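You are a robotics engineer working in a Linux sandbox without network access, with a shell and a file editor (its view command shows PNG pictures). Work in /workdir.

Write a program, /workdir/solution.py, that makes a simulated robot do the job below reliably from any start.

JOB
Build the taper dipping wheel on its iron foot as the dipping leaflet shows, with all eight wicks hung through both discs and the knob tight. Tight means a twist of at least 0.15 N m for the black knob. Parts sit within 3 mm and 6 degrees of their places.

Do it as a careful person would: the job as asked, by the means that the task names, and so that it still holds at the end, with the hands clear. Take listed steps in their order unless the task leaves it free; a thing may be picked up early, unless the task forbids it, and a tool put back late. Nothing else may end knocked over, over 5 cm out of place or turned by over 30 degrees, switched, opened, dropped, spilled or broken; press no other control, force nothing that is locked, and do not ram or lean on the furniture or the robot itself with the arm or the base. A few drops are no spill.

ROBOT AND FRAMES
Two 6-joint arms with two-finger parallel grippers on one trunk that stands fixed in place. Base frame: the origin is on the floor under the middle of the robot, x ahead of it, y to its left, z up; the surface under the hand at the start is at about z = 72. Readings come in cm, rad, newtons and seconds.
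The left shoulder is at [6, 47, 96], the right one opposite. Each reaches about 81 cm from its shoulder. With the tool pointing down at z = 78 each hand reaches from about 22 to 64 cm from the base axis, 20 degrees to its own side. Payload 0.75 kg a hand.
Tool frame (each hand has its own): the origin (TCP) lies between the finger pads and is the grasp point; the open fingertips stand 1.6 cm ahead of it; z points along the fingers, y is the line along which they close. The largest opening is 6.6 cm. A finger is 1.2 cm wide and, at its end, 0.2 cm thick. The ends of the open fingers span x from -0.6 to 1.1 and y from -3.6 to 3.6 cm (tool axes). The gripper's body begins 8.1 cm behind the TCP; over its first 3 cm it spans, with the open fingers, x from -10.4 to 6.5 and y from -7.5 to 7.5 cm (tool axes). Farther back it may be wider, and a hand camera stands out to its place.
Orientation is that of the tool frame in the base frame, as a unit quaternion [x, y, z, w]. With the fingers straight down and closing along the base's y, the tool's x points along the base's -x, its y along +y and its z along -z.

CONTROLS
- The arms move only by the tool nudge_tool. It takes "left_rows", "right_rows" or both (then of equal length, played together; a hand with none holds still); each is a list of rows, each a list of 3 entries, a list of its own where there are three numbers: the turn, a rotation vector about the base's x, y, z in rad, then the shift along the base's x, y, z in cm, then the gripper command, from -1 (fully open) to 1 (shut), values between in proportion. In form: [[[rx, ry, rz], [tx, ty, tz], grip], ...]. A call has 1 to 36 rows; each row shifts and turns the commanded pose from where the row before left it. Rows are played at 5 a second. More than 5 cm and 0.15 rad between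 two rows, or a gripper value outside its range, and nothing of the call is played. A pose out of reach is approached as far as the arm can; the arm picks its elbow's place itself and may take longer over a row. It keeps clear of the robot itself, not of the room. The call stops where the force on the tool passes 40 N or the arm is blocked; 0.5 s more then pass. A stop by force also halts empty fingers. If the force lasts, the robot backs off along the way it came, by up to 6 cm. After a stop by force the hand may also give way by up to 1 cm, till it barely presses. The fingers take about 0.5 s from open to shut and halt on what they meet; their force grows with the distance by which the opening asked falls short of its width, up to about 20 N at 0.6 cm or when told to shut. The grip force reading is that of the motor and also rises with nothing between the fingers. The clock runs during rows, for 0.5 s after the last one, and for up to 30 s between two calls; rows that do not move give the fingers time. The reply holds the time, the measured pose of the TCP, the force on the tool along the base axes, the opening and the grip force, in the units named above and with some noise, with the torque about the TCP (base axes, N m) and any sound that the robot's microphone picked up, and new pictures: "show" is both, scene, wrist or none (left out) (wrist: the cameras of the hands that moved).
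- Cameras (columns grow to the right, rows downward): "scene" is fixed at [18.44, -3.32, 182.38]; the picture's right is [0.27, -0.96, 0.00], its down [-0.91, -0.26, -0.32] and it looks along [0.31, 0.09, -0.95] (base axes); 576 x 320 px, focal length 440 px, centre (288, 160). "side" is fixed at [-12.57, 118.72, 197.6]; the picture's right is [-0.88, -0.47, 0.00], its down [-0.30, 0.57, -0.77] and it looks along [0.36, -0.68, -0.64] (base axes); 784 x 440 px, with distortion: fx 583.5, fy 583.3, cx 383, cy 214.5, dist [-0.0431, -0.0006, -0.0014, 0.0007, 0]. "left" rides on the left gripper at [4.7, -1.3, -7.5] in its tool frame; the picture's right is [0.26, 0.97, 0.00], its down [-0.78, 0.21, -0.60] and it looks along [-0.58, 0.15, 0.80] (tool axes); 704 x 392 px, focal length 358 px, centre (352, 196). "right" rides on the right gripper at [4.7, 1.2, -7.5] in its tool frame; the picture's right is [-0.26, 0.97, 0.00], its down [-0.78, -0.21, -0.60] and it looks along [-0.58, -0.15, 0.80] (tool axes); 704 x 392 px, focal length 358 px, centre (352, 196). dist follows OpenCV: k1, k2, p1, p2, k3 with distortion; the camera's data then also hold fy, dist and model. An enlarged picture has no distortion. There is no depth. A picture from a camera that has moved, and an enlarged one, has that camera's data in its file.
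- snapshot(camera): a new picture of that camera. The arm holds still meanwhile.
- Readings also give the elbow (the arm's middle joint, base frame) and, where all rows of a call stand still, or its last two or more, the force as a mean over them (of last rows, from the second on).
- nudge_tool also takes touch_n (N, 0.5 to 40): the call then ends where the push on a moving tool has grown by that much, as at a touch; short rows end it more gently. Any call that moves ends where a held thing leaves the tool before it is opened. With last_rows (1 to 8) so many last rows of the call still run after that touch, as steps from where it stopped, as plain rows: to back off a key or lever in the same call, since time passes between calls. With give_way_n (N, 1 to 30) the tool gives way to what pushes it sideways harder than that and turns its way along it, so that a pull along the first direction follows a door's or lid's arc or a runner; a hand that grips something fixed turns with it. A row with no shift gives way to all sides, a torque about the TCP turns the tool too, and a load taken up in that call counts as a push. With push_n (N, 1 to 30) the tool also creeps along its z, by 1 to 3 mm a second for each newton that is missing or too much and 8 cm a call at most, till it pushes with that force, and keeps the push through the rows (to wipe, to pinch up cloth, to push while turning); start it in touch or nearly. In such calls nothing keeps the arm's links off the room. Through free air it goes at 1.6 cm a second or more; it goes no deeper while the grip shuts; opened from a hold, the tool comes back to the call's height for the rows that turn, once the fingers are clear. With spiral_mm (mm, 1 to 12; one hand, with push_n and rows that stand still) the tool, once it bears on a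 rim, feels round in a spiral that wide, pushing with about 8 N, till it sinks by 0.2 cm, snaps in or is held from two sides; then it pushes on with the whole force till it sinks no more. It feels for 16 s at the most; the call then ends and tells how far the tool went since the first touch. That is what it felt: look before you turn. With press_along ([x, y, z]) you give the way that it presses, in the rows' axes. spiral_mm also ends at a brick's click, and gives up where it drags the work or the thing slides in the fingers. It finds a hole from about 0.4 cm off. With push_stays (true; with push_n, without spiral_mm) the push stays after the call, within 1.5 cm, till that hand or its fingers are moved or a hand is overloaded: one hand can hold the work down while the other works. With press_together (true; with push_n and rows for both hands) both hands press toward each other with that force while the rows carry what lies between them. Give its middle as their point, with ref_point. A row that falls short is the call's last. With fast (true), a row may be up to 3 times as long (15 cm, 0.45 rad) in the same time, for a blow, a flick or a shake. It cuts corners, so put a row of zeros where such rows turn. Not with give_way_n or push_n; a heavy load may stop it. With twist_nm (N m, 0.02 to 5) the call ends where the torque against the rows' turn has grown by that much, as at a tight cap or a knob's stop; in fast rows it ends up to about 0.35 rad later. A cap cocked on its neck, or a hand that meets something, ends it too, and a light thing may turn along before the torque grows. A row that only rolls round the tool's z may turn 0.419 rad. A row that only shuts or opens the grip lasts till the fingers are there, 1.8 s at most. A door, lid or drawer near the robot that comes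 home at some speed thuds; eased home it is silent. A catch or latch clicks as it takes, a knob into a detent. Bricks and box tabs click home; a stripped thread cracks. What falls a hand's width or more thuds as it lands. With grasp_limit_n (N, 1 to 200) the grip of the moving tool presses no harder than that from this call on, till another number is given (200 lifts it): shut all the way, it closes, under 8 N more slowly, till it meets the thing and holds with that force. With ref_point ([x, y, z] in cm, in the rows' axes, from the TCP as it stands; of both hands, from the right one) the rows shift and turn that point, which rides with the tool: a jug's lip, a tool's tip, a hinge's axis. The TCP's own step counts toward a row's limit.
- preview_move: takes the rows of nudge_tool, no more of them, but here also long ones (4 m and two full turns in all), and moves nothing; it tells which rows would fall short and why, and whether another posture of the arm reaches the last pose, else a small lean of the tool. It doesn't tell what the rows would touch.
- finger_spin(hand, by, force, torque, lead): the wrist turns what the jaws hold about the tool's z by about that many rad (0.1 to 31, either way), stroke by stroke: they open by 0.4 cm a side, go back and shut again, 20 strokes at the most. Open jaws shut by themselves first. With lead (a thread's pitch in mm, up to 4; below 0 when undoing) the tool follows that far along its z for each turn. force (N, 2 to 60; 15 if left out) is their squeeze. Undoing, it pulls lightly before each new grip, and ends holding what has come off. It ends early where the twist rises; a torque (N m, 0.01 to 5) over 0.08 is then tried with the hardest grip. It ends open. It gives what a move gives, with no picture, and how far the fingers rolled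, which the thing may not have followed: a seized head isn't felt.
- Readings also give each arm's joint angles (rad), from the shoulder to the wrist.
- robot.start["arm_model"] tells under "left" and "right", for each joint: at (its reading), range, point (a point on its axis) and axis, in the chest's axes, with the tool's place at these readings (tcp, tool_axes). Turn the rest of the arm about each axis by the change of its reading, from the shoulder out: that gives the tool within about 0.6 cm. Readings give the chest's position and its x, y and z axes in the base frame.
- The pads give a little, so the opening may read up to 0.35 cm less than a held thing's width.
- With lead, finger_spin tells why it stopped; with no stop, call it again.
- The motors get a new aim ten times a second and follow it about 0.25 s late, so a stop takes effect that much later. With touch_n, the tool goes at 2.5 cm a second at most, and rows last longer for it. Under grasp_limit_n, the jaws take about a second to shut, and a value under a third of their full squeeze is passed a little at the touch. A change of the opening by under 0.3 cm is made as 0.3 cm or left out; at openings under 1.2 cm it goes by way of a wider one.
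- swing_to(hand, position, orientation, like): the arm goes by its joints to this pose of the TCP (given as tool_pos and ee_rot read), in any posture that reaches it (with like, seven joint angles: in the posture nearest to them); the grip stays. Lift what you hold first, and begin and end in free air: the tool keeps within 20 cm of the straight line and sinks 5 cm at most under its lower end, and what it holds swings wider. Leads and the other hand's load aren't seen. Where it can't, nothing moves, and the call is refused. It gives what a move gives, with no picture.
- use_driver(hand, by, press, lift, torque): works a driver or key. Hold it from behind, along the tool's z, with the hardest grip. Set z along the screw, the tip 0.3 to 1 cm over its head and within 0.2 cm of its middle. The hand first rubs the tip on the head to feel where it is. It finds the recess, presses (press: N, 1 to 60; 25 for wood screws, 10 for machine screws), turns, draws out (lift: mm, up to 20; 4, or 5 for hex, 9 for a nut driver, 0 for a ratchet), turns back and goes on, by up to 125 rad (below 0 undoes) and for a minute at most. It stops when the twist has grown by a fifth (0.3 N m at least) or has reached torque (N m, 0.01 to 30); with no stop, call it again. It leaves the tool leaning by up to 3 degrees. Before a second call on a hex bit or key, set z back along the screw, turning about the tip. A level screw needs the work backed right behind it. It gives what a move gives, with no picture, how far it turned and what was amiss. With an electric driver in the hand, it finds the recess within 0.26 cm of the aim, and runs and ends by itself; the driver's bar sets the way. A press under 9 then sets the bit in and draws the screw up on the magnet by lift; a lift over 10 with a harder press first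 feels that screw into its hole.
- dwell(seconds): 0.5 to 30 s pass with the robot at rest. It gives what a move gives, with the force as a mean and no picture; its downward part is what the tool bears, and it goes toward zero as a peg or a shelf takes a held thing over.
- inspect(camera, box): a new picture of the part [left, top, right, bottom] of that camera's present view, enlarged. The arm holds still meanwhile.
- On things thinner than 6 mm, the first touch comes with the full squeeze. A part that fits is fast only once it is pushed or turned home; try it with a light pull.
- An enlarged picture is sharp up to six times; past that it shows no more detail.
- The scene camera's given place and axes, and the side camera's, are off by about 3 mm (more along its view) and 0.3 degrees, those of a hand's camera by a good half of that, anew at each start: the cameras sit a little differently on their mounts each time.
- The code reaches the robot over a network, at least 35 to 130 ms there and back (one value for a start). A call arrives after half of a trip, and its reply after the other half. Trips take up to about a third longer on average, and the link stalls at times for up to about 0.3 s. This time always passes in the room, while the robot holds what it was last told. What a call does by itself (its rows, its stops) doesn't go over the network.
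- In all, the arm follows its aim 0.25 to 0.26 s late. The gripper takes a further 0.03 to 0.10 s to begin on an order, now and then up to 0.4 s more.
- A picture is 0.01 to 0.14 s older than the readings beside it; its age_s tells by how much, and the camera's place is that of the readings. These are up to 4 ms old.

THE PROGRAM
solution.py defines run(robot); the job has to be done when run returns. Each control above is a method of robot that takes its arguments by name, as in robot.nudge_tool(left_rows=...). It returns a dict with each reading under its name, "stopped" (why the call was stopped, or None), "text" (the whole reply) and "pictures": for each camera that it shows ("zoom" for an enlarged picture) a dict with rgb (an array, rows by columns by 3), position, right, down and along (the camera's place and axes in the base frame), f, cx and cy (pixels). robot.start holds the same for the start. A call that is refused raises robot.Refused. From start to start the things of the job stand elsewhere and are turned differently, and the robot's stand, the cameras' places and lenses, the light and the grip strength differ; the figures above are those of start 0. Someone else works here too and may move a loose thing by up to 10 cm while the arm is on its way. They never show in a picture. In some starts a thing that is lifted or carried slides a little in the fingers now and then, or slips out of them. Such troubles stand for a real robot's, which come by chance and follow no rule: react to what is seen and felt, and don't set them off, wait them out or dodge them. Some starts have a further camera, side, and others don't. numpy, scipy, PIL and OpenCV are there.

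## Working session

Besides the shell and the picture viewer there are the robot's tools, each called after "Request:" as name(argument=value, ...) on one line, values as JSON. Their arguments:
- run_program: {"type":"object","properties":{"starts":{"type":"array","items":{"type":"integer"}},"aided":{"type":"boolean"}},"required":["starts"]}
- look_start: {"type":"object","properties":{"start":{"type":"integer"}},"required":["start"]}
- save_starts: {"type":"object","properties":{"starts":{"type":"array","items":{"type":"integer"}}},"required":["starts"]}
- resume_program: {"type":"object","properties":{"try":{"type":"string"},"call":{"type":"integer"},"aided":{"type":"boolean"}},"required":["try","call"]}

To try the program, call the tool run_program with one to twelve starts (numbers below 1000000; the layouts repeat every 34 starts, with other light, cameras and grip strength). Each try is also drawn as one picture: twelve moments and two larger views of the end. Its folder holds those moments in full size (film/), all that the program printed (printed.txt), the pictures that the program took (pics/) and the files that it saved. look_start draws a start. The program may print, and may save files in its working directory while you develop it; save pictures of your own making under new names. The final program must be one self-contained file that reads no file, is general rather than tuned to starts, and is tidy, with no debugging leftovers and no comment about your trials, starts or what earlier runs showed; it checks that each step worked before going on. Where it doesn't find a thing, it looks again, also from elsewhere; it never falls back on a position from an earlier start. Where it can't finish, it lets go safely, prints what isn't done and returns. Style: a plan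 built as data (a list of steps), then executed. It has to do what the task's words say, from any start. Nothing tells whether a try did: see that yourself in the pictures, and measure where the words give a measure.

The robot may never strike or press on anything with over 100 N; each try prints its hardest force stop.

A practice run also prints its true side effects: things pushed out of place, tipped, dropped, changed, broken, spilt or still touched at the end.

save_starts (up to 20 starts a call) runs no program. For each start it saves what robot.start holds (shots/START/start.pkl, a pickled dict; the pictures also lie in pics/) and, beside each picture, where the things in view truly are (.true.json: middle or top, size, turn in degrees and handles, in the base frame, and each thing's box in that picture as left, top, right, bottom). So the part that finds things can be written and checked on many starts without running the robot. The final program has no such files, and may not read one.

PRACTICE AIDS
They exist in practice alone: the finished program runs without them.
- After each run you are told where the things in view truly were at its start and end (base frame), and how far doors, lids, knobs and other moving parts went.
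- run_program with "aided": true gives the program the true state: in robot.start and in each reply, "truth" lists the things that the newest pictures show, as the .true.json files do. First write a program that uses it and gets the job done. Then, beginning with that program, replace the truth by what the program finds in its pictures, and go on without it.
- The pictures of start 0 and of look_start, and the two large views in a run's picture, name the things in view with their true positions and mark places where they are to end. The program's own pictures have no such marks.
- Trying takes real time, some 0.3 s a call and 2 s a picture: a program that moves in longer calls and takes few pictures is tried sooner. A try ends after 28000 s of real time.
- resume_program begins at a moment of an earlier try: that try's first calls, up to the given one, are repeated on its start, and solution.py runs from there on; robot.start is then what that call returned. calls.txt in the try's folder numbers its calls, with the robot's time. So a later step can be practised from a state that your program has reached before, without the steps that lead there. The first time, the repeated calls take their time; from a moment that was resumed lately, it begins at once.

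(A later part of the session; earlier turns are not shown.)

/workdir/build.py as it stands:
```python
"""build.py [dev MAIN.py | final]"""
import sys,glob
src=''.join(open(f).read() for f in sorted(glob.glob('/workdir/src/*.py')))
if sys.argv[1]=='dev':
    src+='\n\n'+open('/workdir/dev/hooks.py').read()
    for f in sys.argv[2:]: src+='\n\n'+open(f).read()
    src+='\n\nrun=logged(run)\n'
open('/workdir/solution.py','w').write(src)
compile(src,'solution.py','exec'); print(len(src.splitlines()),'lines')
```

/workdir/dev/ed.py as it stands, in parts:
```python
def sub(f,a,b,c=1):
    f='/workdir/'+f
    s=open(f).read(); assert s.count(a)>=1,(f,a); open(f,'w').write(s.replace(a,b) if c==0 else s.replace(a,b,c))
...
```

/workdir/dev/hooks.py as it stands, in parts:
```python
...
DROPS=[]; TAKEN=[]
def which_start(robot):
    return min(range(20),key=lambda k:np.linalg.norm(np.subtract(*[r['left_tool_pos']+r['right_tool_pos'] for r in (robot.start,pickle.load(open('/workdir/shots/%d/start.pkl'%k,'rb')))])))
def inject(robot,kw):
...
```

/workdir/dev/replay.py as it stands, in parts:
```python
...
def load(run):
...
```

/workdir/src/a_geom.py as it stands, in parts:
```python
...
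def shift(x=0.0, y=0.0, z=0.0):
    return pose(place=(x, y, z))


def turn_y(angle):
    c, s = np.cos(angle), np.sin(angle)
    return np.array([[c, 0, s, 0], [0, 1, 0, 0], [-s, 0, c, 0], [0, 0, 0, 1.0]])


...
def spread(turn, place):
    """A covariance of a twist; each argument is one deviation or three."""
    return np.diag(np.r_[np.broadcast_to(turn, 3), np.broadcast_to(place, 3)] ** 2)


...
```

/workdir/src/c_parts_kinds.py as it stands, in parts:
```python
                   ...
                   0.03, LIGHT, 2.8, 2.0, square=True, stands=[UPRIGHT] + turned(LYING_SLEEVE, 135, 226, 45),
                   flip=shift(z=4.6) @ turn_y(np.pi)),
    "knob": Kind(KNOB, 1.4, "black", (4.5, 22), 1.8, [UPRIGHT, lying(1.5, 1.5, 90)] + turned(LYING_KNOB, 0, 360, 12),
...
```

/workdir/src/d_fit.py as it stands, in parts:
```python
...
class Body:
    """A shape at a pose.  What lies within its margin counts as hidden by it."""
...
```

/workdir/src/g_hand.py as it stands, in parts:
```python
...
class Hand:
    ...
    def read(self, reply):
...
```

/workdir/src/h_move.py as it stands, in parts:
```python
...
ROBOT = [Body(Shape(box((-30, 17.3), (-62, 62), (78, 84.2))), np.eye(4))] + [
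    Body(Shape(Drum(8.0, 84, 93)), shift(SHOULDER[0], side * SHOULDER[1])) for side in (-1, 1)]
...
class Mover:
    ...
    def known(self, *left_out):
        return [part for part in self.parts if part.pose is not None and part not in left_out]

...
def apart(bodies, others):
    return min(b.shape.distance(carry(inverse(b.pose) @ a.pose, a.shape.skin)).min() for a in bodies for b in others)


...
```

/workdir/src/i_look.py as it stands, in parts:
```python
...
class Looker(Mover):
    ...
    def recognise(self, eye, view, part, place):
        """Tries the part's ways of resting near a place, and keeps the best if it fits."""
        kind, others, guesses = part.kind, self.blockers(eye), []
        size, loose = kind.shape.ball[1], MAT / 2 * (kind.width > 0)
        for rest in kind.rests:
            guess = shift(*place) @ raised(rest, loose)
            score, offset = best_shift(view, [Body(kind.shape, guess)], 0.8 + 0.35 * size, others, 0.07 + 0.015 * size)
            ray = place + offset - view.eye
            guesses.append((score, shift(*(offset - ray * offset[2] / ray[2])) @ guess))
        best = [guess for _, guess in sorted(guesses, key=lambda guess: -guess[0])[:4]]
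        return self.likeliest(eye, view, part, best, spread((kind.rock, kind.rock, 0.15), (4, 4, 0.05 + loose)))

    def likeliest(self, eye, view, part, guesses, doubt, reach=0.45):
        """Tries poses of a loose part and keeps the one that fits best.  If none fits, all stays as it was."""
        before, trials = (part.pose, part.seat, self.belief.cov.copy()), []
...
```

View /tmp/m.png

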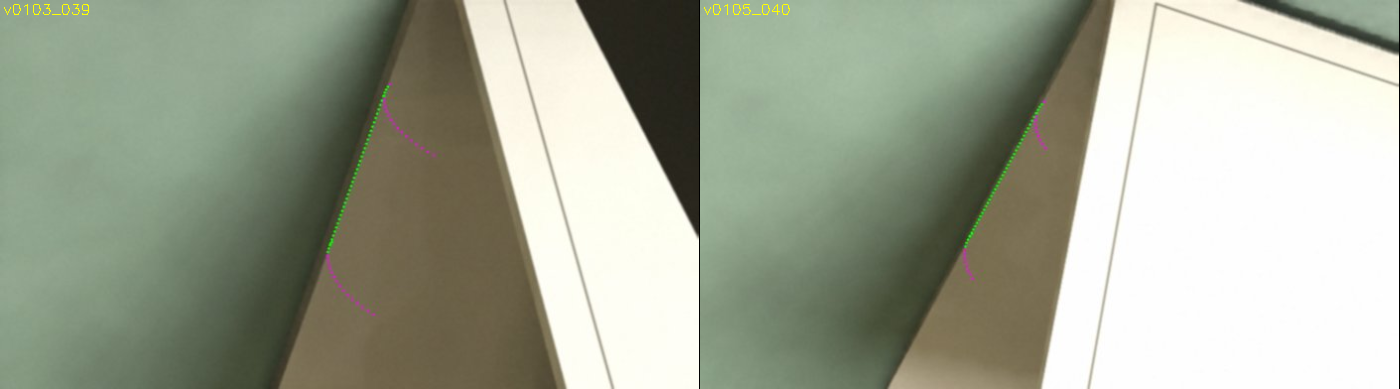

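```bash
cd /workdir && cat src/g_hand.py src/h_move.py
```

```text
# ---------------------------------------------------------------- driving an arm

JITTER = spread(0.003, 0.07)
STIFFNESS = np.array([200.0, 200.0, 200.0, 30.0, 60.0, 20.0])
FOREARM_SHAPE = Shape(box((-2.6, 2.6), (-3.4, 3.4), (-3, FOREARM + 2)))
UPPER_ARM_SHAPE = Shape(box((-3, 7), (-4, 4), (-3, 33)))


class Drive:
    """Makes rows for joint angles.  It learns each joint's dead band and sag and leads the joint by them."""

    def __init__(self, linkage, q):
        self.linkage = linkage
        self.terms = 1e-3 * np.array([3.0, 1.0, 8.5, 3.5, 3.0, 3.5, 19.0, 22.0, 10.0, 3.0])
        self.cov = np.diag(np.r_[np.zeros(6), 1e-3 * np.array([0.8, 2, 1.5, 1, 1, 1, 3, 4, 3, 2])] ** 2)
        self.restart(q)

    def restart(self, q):
        self.sense = np.zeros(6)
        self.command = self.linkage.tool(q - self.lags(q) @ self.terms)
        self.cov[:6] = self.cov[:, :6] = 0
        self.cov[:6, :6] = spread(0.012, 0.5)

    def lags(self, q):
        """How far each joint rests from its aim, for each of the terms."""
        weight = self.linkage.weight(q)
        rows = np.c_[np.diag(-self.sense), np.zeros((6, 4))]
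        rows[1, 6] = -self.sense[1] * abs(weight[0])
        rows[[1, 2, 4], [7, 8, 9]] = weight
        return rows

    def rows(self, q, path, grips, force=np.zeros(3)):
        rows, self.sense = [], np.zeros(6)
        for goal, grip in zip(path, grips):
            twist = np.zeros(6)
            if np.any(goal != q):
                self.sense = np.clip(self.sense + (goal - q) / 0.0015, -1, 1)
                spring = self.linkage.jacobian(goal, self.command[:3, 3])[3:].T @ force / 100 / STIFFNESS
                aim = self.linkage.tool(goal - self.lags(goal) @ self.terms + spring)
                twist = between(self.command, aim)
                twist /= max(1, np.linalg.norm(twist[:3]) / 0.148, np.linalg.norm(twist[3:]) / 4.9)
                self.command, q = nudged(self.command, twist), goal
            rows.append([twist[:3].tolist(), twist[3:].tolist(), float(grip)])
        return rows

    def learn(self, q, goal):
        """Takes in where a move through free air has ended."""
        if np.abs(q - goal).max() > 0.25:
            return self.restart(q)
        back = np.linalg.pinv(self.linkage.jacobian(goal, self.command[:3, 3]))
        own = block_diag(self.command[:3, :3], np.eye(3))
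        rows = np.c_[back @ own, self.lags(goal)]
        noise = back @ JITTER @ back.T + np.diag((0.001 + 0.012 * (1 - np.abs(self.sense))) ** 2)
        self.cov += np.diag(np.r_[np.full(3, 4e-4), np.full(3, 0.02), np.full(10, 2e-4)] ** 2)
        gain = np.linalg.solve(rows @ self.cov @ rows.T + noise, rows @ self.cov).T
        change = gain @ (q - goal)
        self.cov -= gain @ rows @ self.cov
        self.command = nudged(self.command, own @ change[:6])
        self.terms += change[6:]


class Hand:
    """An arm with its gripper.  Its errors are joint offsets, flex under its weight and a shift of its base."""

    PRIOR = np.diag(np.r_[DEG * np.array([0.8, 0.7, 0.7, 2.5, 2.0, 2.5, 0.4, 0.4, 0.3]), 0.3, 0.2, 0.25] ** 2)

    def __init__(self, side, reply):
        self.side, self.linkage = side, Linkage(side)
        self.errors, self.load, self.grip = np.zeros(12), None, -1.0
        self.read(reply)
        self.drive = Drive(self.linkage, self.q)
        self.eye = Eye(side, reply["pictures"][side], self)

    def read(self, reply):
        self.reading = pose(Rotation.from_quat(reply[self.side + "_ee_rot"]).as_matrix(), reply[self.side + "_tool_pos"])
        self.q = self.linkage.solve(self.reading)
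        roll = reply[self.side + "_joint angles"][4]
        if abs(wrap(self.q[3] - roll)) > np.pi / 2:
            self.q[3:] = wrap(self.q[3] + np.pi), -self.q[4], wrap(self.q[5] + np.pi)
        self.opening = reply[self.side + "_gripper_width"]
        self.force = np.array(reply[self.side + "_wrist_force"])
        self.roll_torque = -self.reading[:3, 2] @ reply[self.side + "_moment"]
        self.correct(np.zeros(12))

    def correct(self, change):
        self.errors += change
        self.tool = self.tool_at(self.q)
        if self.load:
            self.load.follow()

    def bias(self, q):
        return np.c_[np.eye(6), np.eye(6)[:, [1, 2, 4]] * self.linkage.weight(q)]

    def tool_at(self, q):
        return shift(*self.errors[9:]) @ self.linkage.tool(q + self.bias(q) @ self.errors[:9])

    def aim(self, tool):
        """The joint readings at which the tool truly has this pose."""
        q = self.linkage.solve(shift(*-self.errors[9:]) @ tool)
        return q - self.bias(q - self.errors[:6]) @ self.errors[:9]

    def links(self, point):
        return [(self, np.c_[self.linkage.jacobian(self.q, point) @ self.bias(self.q), np.eye(6)[:, 3:]])]

    def shape(self, opening):
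        return hand_shape(self.linkage.sign, round(float(opening), 1))

    def bodies(self, q=None, opening=None):
        """The gripper, the forearm and the upper arm."""
        q = self.q if q is None else q
        frames = self.linkage.frames(q)
        return [Body(self.shape(self.opening if opening is None else opening), self.tool_at(q), 0.2),
                Body(FOREARM_SHAPE, frames[2], 0.5), Body(UPPER_ARM_SHAPE, frames[1], 0.5)]

    def line(self, goal, start=None):
        """Joint angles along the straight way to a pose."""
        start = self.tool if start is None else start
        twist = between(start, goal)
        count = int(max(np.linalg.norm(twist[:3]) / 0.1, np.linalg.norm(twist[3:]) / 1.5)) + 1
        return [self.aim(nudged(start, twist * k / count)) for k in range(1, count + 1)]

    def paced(self, way, pace):
        """One set of joint angles for each row along a way, eased in and out."""
        way = np.array([self.q] + list(way))
        tools = [self.linkage.tool(q) for q in way]
        twists = np.array([between(a, b) for a, b in zip(tools, tools[1:])])
        lengths = np.max([np.linalg.norm(twists[:, :3], axis=1) / 0.125, np.linalg.norm(twists[:, 3:], axis=1) / 3.6,
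                          np.abs(np.diff(way, axis=0)).max(1) / 0.18], axis=0) / pace + 1e-9
        for count in itertools.count(1):
            speeds = np.minimum(np.minimum(np.arange(count) + 1, count - np.arange(count)) / 3, 1)
            if speeds.sum() >= lengths.sum():
                break
        marks = np.cumsum(speeds) * lengths.sum() / speeds.sum()
        return np.array([np.interp(marks, np.r_[0, np.cumsum(lengths)], joint) for joint in way.T]).T


def strain(q):
    """How awkward a posture is: near a straight elbow, a straight wrist or a joint's end."""
    near = np.maximum(1 - np.minimum(q - JOINT_LOW, JOINT_HIGH - q) / [0.3, 0.1, 0.5, 0.8, 0.35, 0.4], 0)
    return near @ near + 0.12 * q[3] ** 2 + 0.03 * q[5] ** 2


# ---------------------------------------------------------------- moving

ROBOT = [Body(Shape(box((-30, 17.3), (-62, 62), (78, 84.2))), np.eye(4))] + [
    Body(Shape(Drum(8.0, 84, 93)), shift(SHOULDER[0], side * SHOULDER[1])) for side in (-1, 1)]
NEXT_PLACE = [Body(Shape(box((30, 100), (53, 110), (TABLE, TABLE + 8))), np.eye(4))]
ARCHES = [(0, 0), (0.08, 0), (0.16, 0), (0.16, 0.2), (0.26, 0.1), (0.3, 0.35), (0.4, 0.2)]
STRIDES = np.array([30, 30, 20, 6, 12, 6])
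ROOM = 1.3


def steps(start, goal, least=1):
    """Postures about 2 cm apart on the straight way in joint space, without the start."""
    return np.linspace(start, goal, int(np.abs(goal - start) @ STRIDES) + least + 1)[1:]


def detour(start, goal, clear):
    """A way of clear postures, found by growing a tree from each end till they meet; None without one."""
    chance, trees = np.random.default_rng(0), ([[start]], [[goal]])
    for k in range(400):
        target = start + chance.random() * (goal - start) + chance.normal(0, [0.2, 0.25, 0.3, 0.35, 0.35, 0.4])
        target, tips = np.clip(target, JOINT_LOW, JOINT_HIGH), {}
        for side in (k % 2, 1 - k % 2):
            branch = min(trees[side], key=lambda nodes: np.abs(nodes[-1] - target) @ STRIDES)
            grown = list(itertools.takewhile(clear, steps(branch[-1], target)))
            if not grown:
                break
            tips[side], target = branch + grown[-1:], grown[-1]
            trees[side].append(tips[side])
        if len(tips) == 2 and np.allclose(tips[0][-1], tips[1][-1]):
            nodes, way = tips[0][1:] + tips[1][-2::-1], [start]
            while nodes:
                far = next((n for n in range(len(nodes) - 1, 0, -1) if all(map(clear, steps(way[-1], nodes[n])))), 0)
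                way, nodes = way + list(steps(way[-1], nodes[far])), nodes[far + 1:]
            return np.array(way[1:])
    return None


class Mover:
    """Moves the hands clear of the things on the bench."""

    def __init__(self, robot, parts):
        self.robot, self.parts, self.belief = robot, parts, Belief()
        self.left, self.right = self.hands = [Hand(side, robot.start) for side in ("left", "right")]
        self.scene = Eye("scene", robot.start["pictures"]["scene"])
        for hand in self.hands:
            self.belief.enrol(hand, Hand.PRIOR)
            self.belief.enrol(hand.eye, spread(0.15 * DEG, 0.18))
        self.belief.enrol(self.scene, spread(0.35 * DEG, (0.35, 0.35, 0.6)))
        for part in parts:
            self.belief.enrol(part, spread(0.1, 1.0))
        self.named = {part.name: part for part in parts}

    def call(self, control, **arguments):
        try:
            reply = getattr(self.robot, control)(**arguments)
        except self.robot.Refused as refusal:
            for hand in self.hands:
                hand.drive.restart(hand.q)
            raise Trouble(f"a call was refused: {refusal}") from refusal
        for hand in self.hands:
            if hand.side + "_tool_pos" in reply:
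                hand.read(reply)
        return reply

    def other(self, hand):
        return self.left if hand is self.right else self.right

    def known(self, *left_out):
        return [part for part in self.parts if part.pose is not None and part not in left_out]

    def play(self, hand, path, grips=None, free=True, force=np.zeros(3), **options):
        """Plays one row for each set of joint angles.  Returns why it stopped, or None."""
        grips = [hand.grip] * len(path) if grips is None else grips
        hand.grip = grips[-1]
        rows = hand.drive.rows(hand.q, path, grips, force)
        for first in range(0, len(rows), 36):
            stopped = self.call("nudge_tool", **{hand.side + "_rows": rows[first:first + 36]}, **options)["stopped"]
            if stopped:
                hand.drive.restart(hand.q)
            if hand.load and hand.opening < hand.load.kind.width - 0.7:
                raise Trouble(f"the {hand.load.name} has slipped out")
            if stopped:
                return stopped
        if free and hand.drive.sense.any():
            hand.drive.learn(hand.q, path[-1])
        return None

    def move(self, hand, way, pace=1.0, opening=None):
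        """Moves through free air.  The jaws narrow to an opening as it sets out, or widen to it on arrival."""
        path, grip = hand.paced(way, pace), hand.grip if opening is None else grip_for(opening)
        stopped = self.play(hand, list(path) + [path[-1]], [max(grip, hand.grip)] * len(path) + [grip])
        if stopped:
            raise Trouble(f"the {hand.side} hand was stopped: {stopped}")

    def jaws(self, hand, opening):
        self.play(hand, [hand.q] * 3, [grip_for(opening)] * 3)

    def settle(self, hand, goal, point, tolerance=0.07, tries=6):
        """Brings the tool to a pose, till a point that rides with it is off by less than the tolerance."""
        local = carry(inverse(goal), point)
        for attempt in range(tries + 1):
            miss = carry(hand.tool, local) - point
            if attempt == tries or (np.hypot(*miss[:2]) < tolerance and abs(miss[2]) < 2 * tolerance
                                    and np.linalg.norm(between(hand.tool, goal)[:3]) < 0.2 * tolerance):
                return
            self.move(hand, hand.line(goal), 0.5)

    def clearance(self, hand, q, opening, ignore=(), load=None, floor=None, arms=True):
        """How much room a posture leaves.  More is asked of what lies farther from the fingertips."""
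        gripper, forearm, _ = hand.bodies(q, opening)
        movers = [gripper, forearm] + ([Body(load[0].shape, gripper.pose @ load[1])] if load else [])
        obstacles = [(b, 0.0) for b in self.known(hand.load, *ignore) + ROBOT + NEXT_PLACE]
        if arms:
            obstacles += [(b, 2.0) for b in self.other(hand).bodies()]
        tip, least = carry(gripper.pose, PINCH), 5.0

        def asked(points):
            return np.clip(0.1 + 0.05 * (np.linalg.norm(points - tip, axis=1) - opening / 2), 0.1, 1.2)

        for mover in movers:
            skin = carry(mover.pose, mover.shape.skin)
            margin = asked(skin)
            least = min(least, (skin[:, 2] - (TABLE + MAT if floor is None else floor) - margin).min())
            for obstacle, extra in obstacles:
                if least < -1:
                    return least
                reach = obstacle.shape.ball[1] + extra + least + 1.2
                if np.linalg.norm(mover.middle - obstacle.middle) > mover.shape.ball[1] + reach:
                    continue
                near = np.linalg.norm(skin - obstacle.middle, axis=1) < reach + 2
                if near.any():
                    theirs = carry(obstacle.pose, obstacle.shape.skin)
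                    gaps = np.r_[obstacle.shape.distance(carry(inverse(obstacle.pose), skin[near])) - margin[near],
                                 mover.shape.distance(carry(inverse(mover.pose), theirs)) - asked(theirs)]
                    least = min(least, gaps.min() - extra)
        return least

    def route(self, hand, goal, thorough=True):
        """A way in joint space to a posture, arched or bent as needed to clear things; None without one."""
        load = (hand.load, hand.load.grip) if hand.load else None
        ends = [(hand.tool_at(q)[:3, 3], self.clearance(hand, q, hand.opening, load=load) - 0.15) for q in (hand.q, goal)]

        def clear(q):
            place = hand.tool_at(q)[:3, 3]
            wanted = min([ROOM] + [room + 0.15 * np.linalg.norm(place - end) for end, room in ends])
            return self.clearance(hand, q, hand.opening, load=load) >= wanted

        along = np.linspace(0, 1, len(steps(hand.q, goal, 8)) + 1)[1:, None]
        for rise, fold in ARCHES:
            arch = np.sin(np.pi / 2 * np.minimum(np.minimum(along, 1 - along) / 0.3, 1))
            travel = np.clip((along - 0.1) / 0.8, 0, 1) if rise else along
            way = hand.q + travel * (goal - hand.q) + arch * [0, -rise, fold, 0, rise - fold, 0]
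            way = np.clip(way, np.minimum(JOINT_LOW, np.minimum(hand.q, goal)), np.maximum(JOINT_HIGH, np.maximum(hand.q, goal)))
            if all(clear(q) for first in range(4) for q in way[first::4]):
                return way
        return detour(hand.q, goal, clear) if thorough else None

    def make_room(self, hand, postures):
        """Sends the other hand away if it is near any of these postures."""
        idle = self.other(hand)
        if not idle.load and min(apart(hand.bodies(q, OPEN)[:2], idle.bodies()) for q in postures) < 4:
            self.park(idle)

    def travel(self, hand, goal, opening=None):
        """Takes a hand to a posture; the other one gives way if it has to."""
        self.make_room(hand, [goal])
        way, pace = self.route(hand, goal, False), 0.8 if hand.load else 1.0
        if way is None and not self.other(hand).load:
            self.park(self.other(hand))
            way = self.route(hand, goal, False)
        if way is None:
            way, pace = self.route(hand, goal), 0.5
        if way is None:
            raise Trouble(f"there is no clear way for the {hand.side} hand")
        self.move(hand, way, pace, opening)

    def park(self, hand):
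        sign = hand.linkage.sign
        rest = hand.aim(shift(36, -36 * sign, TABLE + 32) @ turn_z(0.35 * sign) @ turn_y(np.pi - 0.3))
        if np.abs(rest - hand.q).max() > 0.05:
            way = self.route(hand, rest)
            if way is None:
                raise Trouble(f"the {hand.side} hand has no clear way back")
            self.move(hand, way, 0.8)


def apart(bodies, others):
    return min(b.shape.distance(carry(inverse(b.pose) @ a.pose, a.shape.skin)).min() for a in bodies for b in others)


def grip_for(opening):
    return float(np.clip(1 - 2 * opening / OPEN, -1, 1))
```

```bash
cd /workdir && cat src/d_fit.py src/e_arm.py
```

```text
# ---------------------------------------------------------------- fitting shapes to pictures

EDGE_STEP = 2.5


@dataclass(eq=False)
class Body:
    """A shape at a pose.  What lies within its margin counts as hidden by it."""
    shape: Shape
    pose: np.ndarray
    margin: float = 0.08

    @property
    def middle(self):
        return carry(self.pose, self.shape.ball[0])


class Lens:
    """A pinhole camera at a pose.  Its screens ride with it: they are its own fingers."""

    def __init__(self, camera_pose, f, centre, size, screens=()):
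        self.pose, self.f, self.centre, self.size = camera_pose, f, np.asarray(centre), np.asarray(size)
        self.screens = list(screens)

    @property
    def eye(self):
        return self.pose[:3, 3]

    def project(self, points):
        local = carry(inverse(self.pose), points)
        depth = np.maximum(local[..., 2], 0.5)
        return local[..., :2] / depth[..., None] * self.f + self.centre, depth

    def on_level(self, pixels, z):
        flat = (np.asarray(pixels, float) - self.centre) / self.f
        rays = np.concatenate([flat, np.ones(flat.shape[:-1] + (1,))], -1) @ self.pose[:3, :3].T
        return self.eye + rays * ((z - self.eye[2]) / np.minimum(rays[..., 2:], -1e-3))

    def inside(self, pixels, border=3):
        return ((pixels > border) & (pixels < self.size - 1 - border)).all(-1)

    def shows(self, points, others=()):
        """Which points lie in the picture, hidden neither by the other bodies nor by the screens."""
        seen = self.inside(self.project(points)[0])
        rays = unit(points - self.eye)
        for body, frame in [(b, b.pose) for b in others] + [(b, self.pose @ b.pose) for b in self.screens]:
            middle, radius = body.shape.ball
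            toward = carry(frame, middle) - self.eye
            near = seen & (toward @ toward - np.maximum(rays @ toward, 0) ** 2 < (radius + body.margin) ** 2)
            if near.any():
                back = inverse(frame)
                eye, local = carry(back, self.eye), carry(back, points[near])
                seen[near] = ~np.any([solid.hides(eye, local, body.margin) for solid in body.shape.solids], axis=0)
        return seen

    def edges(self, body, others=(), pitch=5.0):
        """The rows of a body's edges that it shows, about `pitch` pixels apart."""
        eye = carry(inverse(body.pose), self.eye)
        step = 2 ** (np.round(2 * np.log2(pitch * np.linalg.norm(eye) / self.f)) / 2)
        rows = body.shape.edges(eye, step)
        return rows[self.shows(carry(body.pose, rows[:, [0, 1, 6]]), [b for b in others if b is not body])]


class View(Lens):
    """A picture with its lens."""

    def __init__(self, picture, camera_pose, screens=()):
        self.rgb = cv2.GaussianBlur(np.asarray(picture["rgb"], np.float32)[..., :3], (0, 0), 0.8)
        super().__init__(camera_pose, picture["f"], [picture["cx"] - 0.5, picture["cy"] - 0.5],
                         self.rgb.shape[1::-1], screens)
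        self.maps = {}

    def sample(self, pixels):
        grid = pixels.astype(np.float32).reshape(len(pixels), -1, 2)
        return cv2.remap(self.rgb, grid, None, cv2.INTER_LINEAR,
                         borderMode=cv2.BORDER_REPLICATE).reshape(pixels.shape[:-1] + (3,))

    def edge_maps(self, cell):
        """For eight directions, how surely an edge runs through each cell of the picture."""
        if cell not in self.maps:
            small = cv2.resize(self.rgb, None, fx=1 / cell, fy=1 / cell, interpolation=cv2.INTER_AREA)
            gain = np.sqrt(110 / (small.mean(2, keepdims=True) + 25)) / 8
            dx, dy = cv2.Sobel(small, -1, 1, 0) * gain, cv2.Sobel(small, -1, 0, 1) * gain
            xx, xy, yy = (dx * dx).sum(2), (dx * dy).sum(2), (dy * dy).sum(2)
            layers = []
            for a in np.arange(8) * np.pi / 8:
                power = np.abs(xx * np.cos(a) ** 2 + 2 * xy * np.cos(a) * np.sin(a) + yy * np.sin(a) ** 2)
                layers.append(power / (power + (1.6 * EDGE_STEP) ** 2) * (power / (xx + yy + 1e-6)) ** 3)
            self.maps[cell] = np.array(layers, np.float32)
        return self.maps[cell]


class Trace:
    """The edge points of a body that one view shows."""

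    def __init__(self, view, body, others=(), pitch=5.0):
        self.view, self.body = view, body
        self.rows = view.edges(body, others, pitch)
        self.worth = self.rows[:, 7]
        self.update()
        ahead = self.points + 0.01 * self.rows[:, 3:6] @ body.pose[:3, :3].T
        self.along = unit(view.project(ahead)[0] - self.pixels)
        self.normals, self.origin = self.along @ [[0, 1], [-1, 0]], self.pixels

    def update(self):
        self.points = carry(self.body.pose, self.rows[:, :3])
        self.pixels, self.depth = self.view.project(self.points)

    def search(self, reach):
        """Finds the colour steps across each edge point, within reach (cm)."""
        half = int(np.clip(max(reach, 3 * self.body.shape.slack) * self.view.f / np.median(self.depth), 4, 70)) + 2
        offsets = np.arange(-half, half + 1)
        across = self.origin[:, None] + offsets[:, None] * self.normals[:, None]
        strips = [self.view.sample(across + k * self.along[:, None]) for k in (-1.5, 0, 1.5)]
        profile = sum(strips) / 3
        slope = np.linalg.norm(profile[:, 2:] - profile[:, :-2], axis=2) / 2
        aslant = np.linalg.norm(strips[2] - strips[0], axis=2)[:, 2:-2] / 3 / (slope[:, 1:-1] + 0.3)
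        slope *= np.sqrt(110 / (profile[:, 1:-1].mean(2) + 25))
        before, peak, after = slope[:, :-2], slope[:, 1:-1], slope[:, 2:]
        found = (peak > before) & (peak >= after) & self.view.inside(across[:, 2:-2], 1)
        self.offsets = offsets[2:-2] + np.clip(
            0.5 * (before - after) / np.minimum(before - 2 * peak + after, -1e-6), -0.5, 0.5)
        self.strength = found * peak ** 3 / (peak ** 3 + EDGE_STEP ** 3) / (1 + (aslant / 0.55) ** 4)

    def match(self, blur):
        """Each point's offset to its likeliest step (px), its weight and the width of the match."""
        moved = ((self.pixels - self.origin) * self.normals).sum(1)
        width = np.hypot(max(blur, self.body.shape.slack) * self.view.f / self.depth, 0.6)
        miss = self.offsets - moved[:, None]
        likely = self.strength * np.exp(-0.5 * (miss / width[:, None]) ** 2)
        index = np.arange(len(miss)), likely.argmax(1)
        return miss[index], likely[index], width

    def gradient(self):
        """How each point moves across its edge (px) when it is shifted in the base frame."""
        flat = (self.pixels - self.view.centre) / self.view.f
        local = np.c_[self.normals, -(self.normals * flat).sum(1)]
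        return local @ self.view.pose[:3, :3].T * (self.view.f / self.depth)[:, None]


def agreement(view, body, others=(), blur=0.015):
    """The share of a body's edge points that lie on an edge of the picture."""
    trace = Trace(view, body, others)
    if trace.worth.sum() < 10:
        return 0.0
    trace.search(3 * blur)
    return trace.match(blur)[1] @ trace.worth / trace.worth.sum()


def fit(view, bodies, prior, reach, others=(), centre=None):
    """Moves the view and the bodies till their shapes lie on the picture's edges.

    `prior` is the joint covariance of their twists, the view's first, about the poses in `centre`.
    Returns the covariance that is left.
    """
    free = [view] + list(bodies)
    centre = centre or [thing.pose for thing in free]
    information = np.linalg.inv(prior)
    everything = list(dict.fromkeys(list(bodies) + list(others)))
    for blur in [b for b in reach / 2 * 0.45 ** np.arange(8) if b > 0.012] + [0.008]:
        traces = [(k, Trace(view, body, everything)) for k, body in enumerate(bodies, 1)]
        traces = [(k, trace) for k, trace in traces if len(trace.rows) > 3]
        for _, trace in traces:
            trace.search(3 * blur)
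        for _ in range(4):
            total = information.copy()
            pull = -information @ np.concatenate([between(a, b.pose) for a, b in zip(centre, free)])
            for k, trace in traces:
                trace.update()
                miss, weight, width = trace.match(blur)
                weight = weight * trace.worth / width ** 2
                gradient = trace.gradient()
                rows = np.c_[np.cross(gradient, trace.points - view.eye), -gradient,
                             np.cross(trace.points - trace.body.pose[:3, 3], gradient), gradient]
                slots = np.r_[0:6, 6 * k:6 * k + 6]
                total[np.ix_(slots, slots)] += rows.T @ (rows * weight[:, None])
                pull[slots] += rows.T @ (weight * miss)
            for thing, twist in zip(free, np.linalg.solve(total, pull).reshape(-1, 6)):
                thing.pose = nudged(thing.pose, twist)
    return np.linalg.inv(total)


def best_shift(view, bodies, reach, others=(), grain=0.12):
    """Slides the bodies' outline over a picture.  Returns the best score and the shift (cm) that gives it."""
    traces = [Trace(view, body, list(bodies) + list(others), pitch=7.0) for body in bodies]
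    pixels, normals, worths, depths = (np.concatenate([getattr(t, name) for t in traces])
                                       for name in ("pixels", "normals", "worth", "depth"))
    if len(pixels) < 8:
        return 0.0, np.zeros(3)
    depth = np.median(depths)
    cell = max(1.0, 2 ** (np.round(2 * np.log2(grain * view.f / depth)) / 2))
    half = int(reach * view.f / depth / cell) + 1
    bins = np.round(np.arctan2(normals[:, 1], normals[:, 0]) / np.pi * 8).astype(int) % 8
    spots = np.round((pixels + 0.5) / cell - 0.5).astype(int)
    padded = np.pad(view.edge_maps(cell), ((0, 0), (half + 1, half + 1), (half + 1, half + 1)), constant_values=0.1)
    score = np.zeros((2 * half + 1,) * 2, np.float32)
    for k, (u, v), worth in zip(bins, spots + 1, worths):
        score += worth * padded[k, v:v + 2 * half + 1, u:u + 2 * half + 1]
    grid = np.arange(-half, half + 1) / half
    score *= (1 - 0.1 * (grid ** 2 + grid[:, None] ** 2)) / worths.sum()
    v, u = np.unravel_index(score.argmax(), score.shape)
    return float(score[v, u]), view.pose[:3, :2] @ [u - half, v - half] * cell * depth / view.f


# ---------------------------------------------------------------- the arm's build

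SHOULDER = np.array([6.0, 47.0, 96.0])
UPPER_ARM, FOREARM, WRIST_TO_TCP = np.array([5.96, 0.0, 30.0]), 30.0, 19.98
JOINT_LOW = np.array([-2.0, -1.5, 0.50, -2.8, 0.22, -2.9])
JOINT_HIGH = np.array([2.0, 1.19, 2.85, 2.8, 2.10, 2.9])
OPEN = 6.6
PINCH = np.array([0.39, 0.0, 1.3])
FINGERTIPS = np.array([[0.88, 0.04, 1.78], [-0.11, 0.0, 1.68]])


class Linkage:
    """The kinematics of one arm: waist, shoulder, elbow, forearm roll, wrist pitch and wrist roll."""

    def __init__(self, side):
        self.sign = 1 if side == "right" else -1
        self.base = SHOULDER * [1, -self.sign, 1]

    def frames(self, q):
        s = self.sign
        waist = shift(*self.base) @ turn_z(s * q[0])
        shoulder = waist @ turn_y(q[1])
        elbow = shoulder @ shift(*UPPER_ARM) @ turn_y(q[2])
        roll = elbow @ shift(z=FOREARM) @ turn_z(s * q[3])
        pitch = roll @ turn_y(q[4])
        return waist, shoulder, elbow, roll, pitch, pitch @ turn_z(s * q[5]) @ shift(z=WRIST_TO_TCP)

    def tool(self, q):
        return self.frames(q)[5]

    def jacobian(self, q, point):
        """The twist about a point of the hand for each joint's turn."""
        frames = np.array(self.frames(q))
        axes = frames[np.arange(6), :3, [2, 1, 1, 2, 1, 2]] * np.array([self.sign, 1, 1, self.sign, 1, self.sign])[:, None]
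        return np.c_[axes, np.cross(axes, point - frames[:, :3, 3])].T

    def solve(self, tool):
        """The joint angles for a pose of the tool; a pose out of reach gives a straight elbow."""
        x, y, z = tool[:3, 3] - WRIST_TO_TCP * tool[:3, 2] - self.base
        upper, crank = np.linalg.norm(UPPER_ARM), np.arctan2(UPPER_ARM[0], UPPER_ARM[2])
        bend = np.arccos(np.clip((x * x + y * y + z * z - upper ** 2 - FOREARM ** 2) / (2 * upper * FOREARM), -1, 1))
        waist = np.arctan2(y, x)
        lift = np.arctan2(np.hypot(x, y), z) - np.arctan2(FOREARM * np.sin(bend), upper + FOREARM * np.cos(bend))
        w = (turn_z(waist) @ turn_y(lift + bend))[:3, :3].T @ tool[:3, :3]
        return np.array([self.sign * waist, lift - crank, bend + crank, self.sign * np.arctan2(w[1, 2], w[0, 2]),
                         np.arccos(np.clip(w[2, 2], -1, 1)), self.sign * np.arctan2(w[2, 1], -w[2, 0])])

    def weight(self, q):
        """The share of its largest gravity load that shoulder, elbow and wrist pitch bear."""
        frames = self.frames(q)
        out = frames[0][:3, 0]
        upper, fore, hand = unit(frames[2][:3, 3] - self.base) @ out, frames[2][:3, 2] @ out, frames[5][:3, 2] @ out
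        return np.array([0.55 * upper + 0.35 * fore + 0.1 * hand, 0.75 * fore + 0.25 * hand, -frames[4][2, 0]])


def within_range(q, slack=0.0):
    return bool(np.all(q > JOINT_LOW - slack) and np.all(q < JOINT_HIGH + slack))


@functools.lru_cache(maxsize=None)
def hand_shape(sign, opening):
    """The gripper in its tool frame.  Its first two solids are the fingers; its edges are their tips'."""
    finger = np.array([[-0.12, 0, 1.69], [0.89, 0.03, 1.79], [-0.12, 0.22, 1.69], [0.89, 0.22, 1.79],
                       [-2.5, 0.62, -4.7], [3.0, 0.62, -4.7], [-2.5, 3.3, -4.7], [3.0, 3.3, -4.7],
                       [-1.7, 0.7, -7.1], [2.3, 0.7, -7.1], [-1.7, 3.4, -7.1], [2.3, 3.4, -7.1]])
    a, b = FINGERTIPS
    outline = np.array([a + 2.5 * np.array([0.19, 0.47, -1]), a, b, b + 4 * np.array([-0.353, 0.096, -1])])
    fingers, outlines = ([(p + [0, opening / 2, 0]) * [1, side, 1] for side in (-1, 1)] for p in (finger, outline))
    shape = Shape(*map(Block, fingers), box((-2.3, 2.7), (-7.6, 7.6), (-9.8, -7.1)),
                  box((-2.8, 2.8), (-3.2, 3.2), (-22, -9.8)), box((-10.5, -2.3), (-4.4, 4.4), (-17, -9.6)),
                  box((2.7, 6.6), sorted((0.0, 2.7 * sign)), (-9.5, -7.6)))
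    for points in outlines:
        for k in range(3):
            shape.line(points[k], points[k + 1])
    return shape


@functools.lru_cache(maxsize=None)
def fingertip_shape(sign, opening):
    shape = Shape()
    shape.lines = hand_shape(sign, opening).lines
    return shape
```

```bash
cd /workdir && mkdir -p bak/s4 && cp src/*.py bak/s4/ && cat > /tmp/e1.py <<'EOF'
exec(open('/workdir/dev/ed.py').read())
sub('/workdir/src/i_look.py','''        best = [guess for _, guess in sorted(guesses, key=lambda guess: -guess[0])[:4]]
        return self.likeliest(eye, view, part, best, spread((kind.rock, kind.rock, 0.15), (4, 4, 0.05 + loose)))
''','''        best = [guess for _, guess in sorted(guesses, key=lambda guess: -guess[0])[:4]
                if apart([Body(kind.shape, guess)], self.known(part) + ROBOT) > -1.5]
        doubt = spread((kind.rock, kind.rock, 0.15), (4, 4, 0.05 + loose))
        return bool(best) and self.likeliest(eye, view, part, best, doubt)
''')
sub('/workdir/src/c_parts_kinds.py','''flip=shift(z=4.6) @ turn_y(np.pi)),''','''flip=shift(z=4.6) @ turn_y(np.pi), sure=0.62),''')
sub('/workdir/dev/hooks.py','''    return min(range(20),key=lambda k:np.linalg.norm(np.subtract(*[r['left_tool_pos']+r['right_tool_pos'] for r in (robot.start,pickle.load(open('/workdir/shots/%d/start.pkl'%k,'rb')))])))''',
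'''    d=[np.linalg.norm(np.subtract(*[list(r['pictures']['scene']['position'])+[r['pictures']['scene']['f']] for r in (robot.start,pickle.load(open('/workdir/shots/%d/start.pkl'%k,'rb')))])) for k in range(20)]
    return int(np.argmin(d)) if min(d)<0.01 else -1''')
EOF
cat dev/ed.py; python3 /tmp/e1.py; cat > dev/x_drop.py <<'EOF'
_run=run
def run(robot):
    DROPS.extend({
     2:[('post',1,0,4),('red disc',1,0,5),('sleeve',1,0,4),('blue disc',1,0,4),('wick',2,0,4),('white keeper',1,0,4),('knob',1,0,4)],
     4:[('blue disc',1,1,3),('wick',7,1,1),('knob',1,1,4)],
     6:[('post',1,1,2),('knob',1,0,4)],
     8:[('sleeve',1,0,5),('wick',1,0,9),('knob',1,1,3)],
    }.get(which_start(robot),[]))
    _run(robot)
EOF
python3 build.py dev dev/x_drop.py; sed -n 150,200p dev/hooks.py; nproc; (timeout 500 python3 dev/mock.py 0 7 2>&1 | tail -8)
```

```text
def sub(f,a,b,c=1):
    f='/workdir/'+f
    s=open(f).read(); assert s.count(a)>=1,(f,a); open(f,'w').write(s.replace(a,b) if c==0 else s.replace(a,b,c))
def cut(f,a,b,new):
    """replace from marker a up to (not including) marker b"""
    f='/workdir/'+f
    s=open(f).read(); i=s.index(a); j=len(s) if b is None else s.index(b,i+1); open(f,'w').write(s[:i]+new+s[j:])
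2272 lines
    log=pickle.load(open('/workdir/runs/%s/log.pkl'%run,'rb'))
    class F: start=dict(log['start'],pictures={k:dict(p,rgb=np.zeros((320,576,3) if k=='scene' else (392,704,3))) for k,p in log['start']['pictures'].items()})
    shop=Builder(F,new_parts()); load_state(shop,[s for s in log['states'] if s['n']==n][-1],True); shop.robot=robot; DEV['n']=n; DEV['n0']=n; LOG['start']=log['start']; LOG['n0']=n
    return shop
_play=Shop.play
def _p(s,hand,*a,**k):
    r=_play(s,hand,*a,**k); p=hand.load
    if p and p.name in TRUTH:
        m=carry(p.pose,[0,0,{'wick':5.25,'knob':1.5}[p.name]]) if p.name in('wick','knob') else p.middle
        t=min(TRUTH[p.name],key=lambda t:np.linalg.norm(m-t['centre'])); e=np.r_[m-t['centre'],((t.get('tilt') or 0)-tilt_of(p.pose)/DEG)/10]
        old=DEV.get('held')
        if old and old[0] is p and np.abs(e-old[1]).max()>.3: say('INHAND',p.name,(e-old[1]).round(2))
        DEV['held']=(p,e)
    return r
Shop.play=_p
def logged(run):
    def f(robot):
        try: run(Spy(robot))
        except Exception: say(traceback.format_exc()); _print(traceback.format_exc()[-400:])
        finally:
            say('cpu %.0f'%time.process_time())
            pickle.dump(LOG,open('log.pkl','wb'))
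    return f
2
 0 |po l28 |re r28 |sl r55 staged l28 |bl r28 |wi l20 |wi l42 |wi l20 |wi l42 |wi l20 |wi l35 RRT1s |wi l28 |wi l28 |wh r28 |kn l35d0.6 windl35/7 windl35/7 windl35/7 |kn |rev calls 342 parks 12 rows 2453 cpu 72
 7 |po l58 |re r42 RRT1s |sl r42 |bl r42 |wi l35 |wi l66 |wi l35 |wi l66d1.6 |wi l35 |wi l50d0.8 |wi l42 |wi l42 |wh r50 |kn l50d0.6 windl50/1 windr42/4 windr42/4 |kn |rev calls 318 parks 11 rows 2212 cpu 58Traceback (most recent call last):
  File "/tmp/e1.py", line 2, in <module>
    sub('/workdir/src/i_look.py','''        best = [guess for _, guess in sorted(guesses, key=lambda guess: -guess[0])[:4]]
    ~~~^^^^^^^^^^^^^^^^^^^^^^^^^^^^^^^^^^^^^^^^^^^^^^^^^^^^^^^^^^^^^^^^^^^^^^^^^^^^^^^^^^^^^^^^^^^^^^^^^^^^^^^^^^^^^^^^^^^^
            return self.likeliest(eye, view, part, best, spread((kind.rock, kind.rock, 0.15), (4, 4, 0.05 + loose)))
            ^^^^^^^^^^^^^^^^^^^^^^^^^^^^^^^^^^^^^^^^^^^^^^^^^^^^^^^^^^^^^^^^^^^^^^^^^^^^^^^^^^^^^^^^^^^^^^^^^^^^^^^^
    ...<3 lines>...
            return bool(best) and self.likeliest(eye, view, part, best, doubt)
            ^^^^^^^^^^^^^^^^^^^^^^^^^^^^^^^^^^^^^^^^^^^^^^^^^^^^^^^^^^^^^^^^^^
    ''')
    ^^^^
  File "<string>", line 3, in sub
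FileNotFoundError: [Errno 2] No such file or directory: '/workdir//workdir/src/i_look.py'
```

```bash
cd /workdir && sed -i "s#sub('/workdir/#sub('#" /tmp/e1.py && python3 /tmp/e1.py && python3 build.py dev dev/x_drop.py && grep -n "sure=0.62\|> -1.5\|min(d)<0.01" solution.py | cut -c1-120
```

```text
2275 lines
446:                   flip=shift(z=4.6) @ turn_y(np.pi), sure=0.62),
1404:                if apart([Body(kind.shape, guess)], self.known(part) + ROBOT) > -1.5]
2109:    return int(np.argmin(d)) if min(d)<0.01 else -1
```

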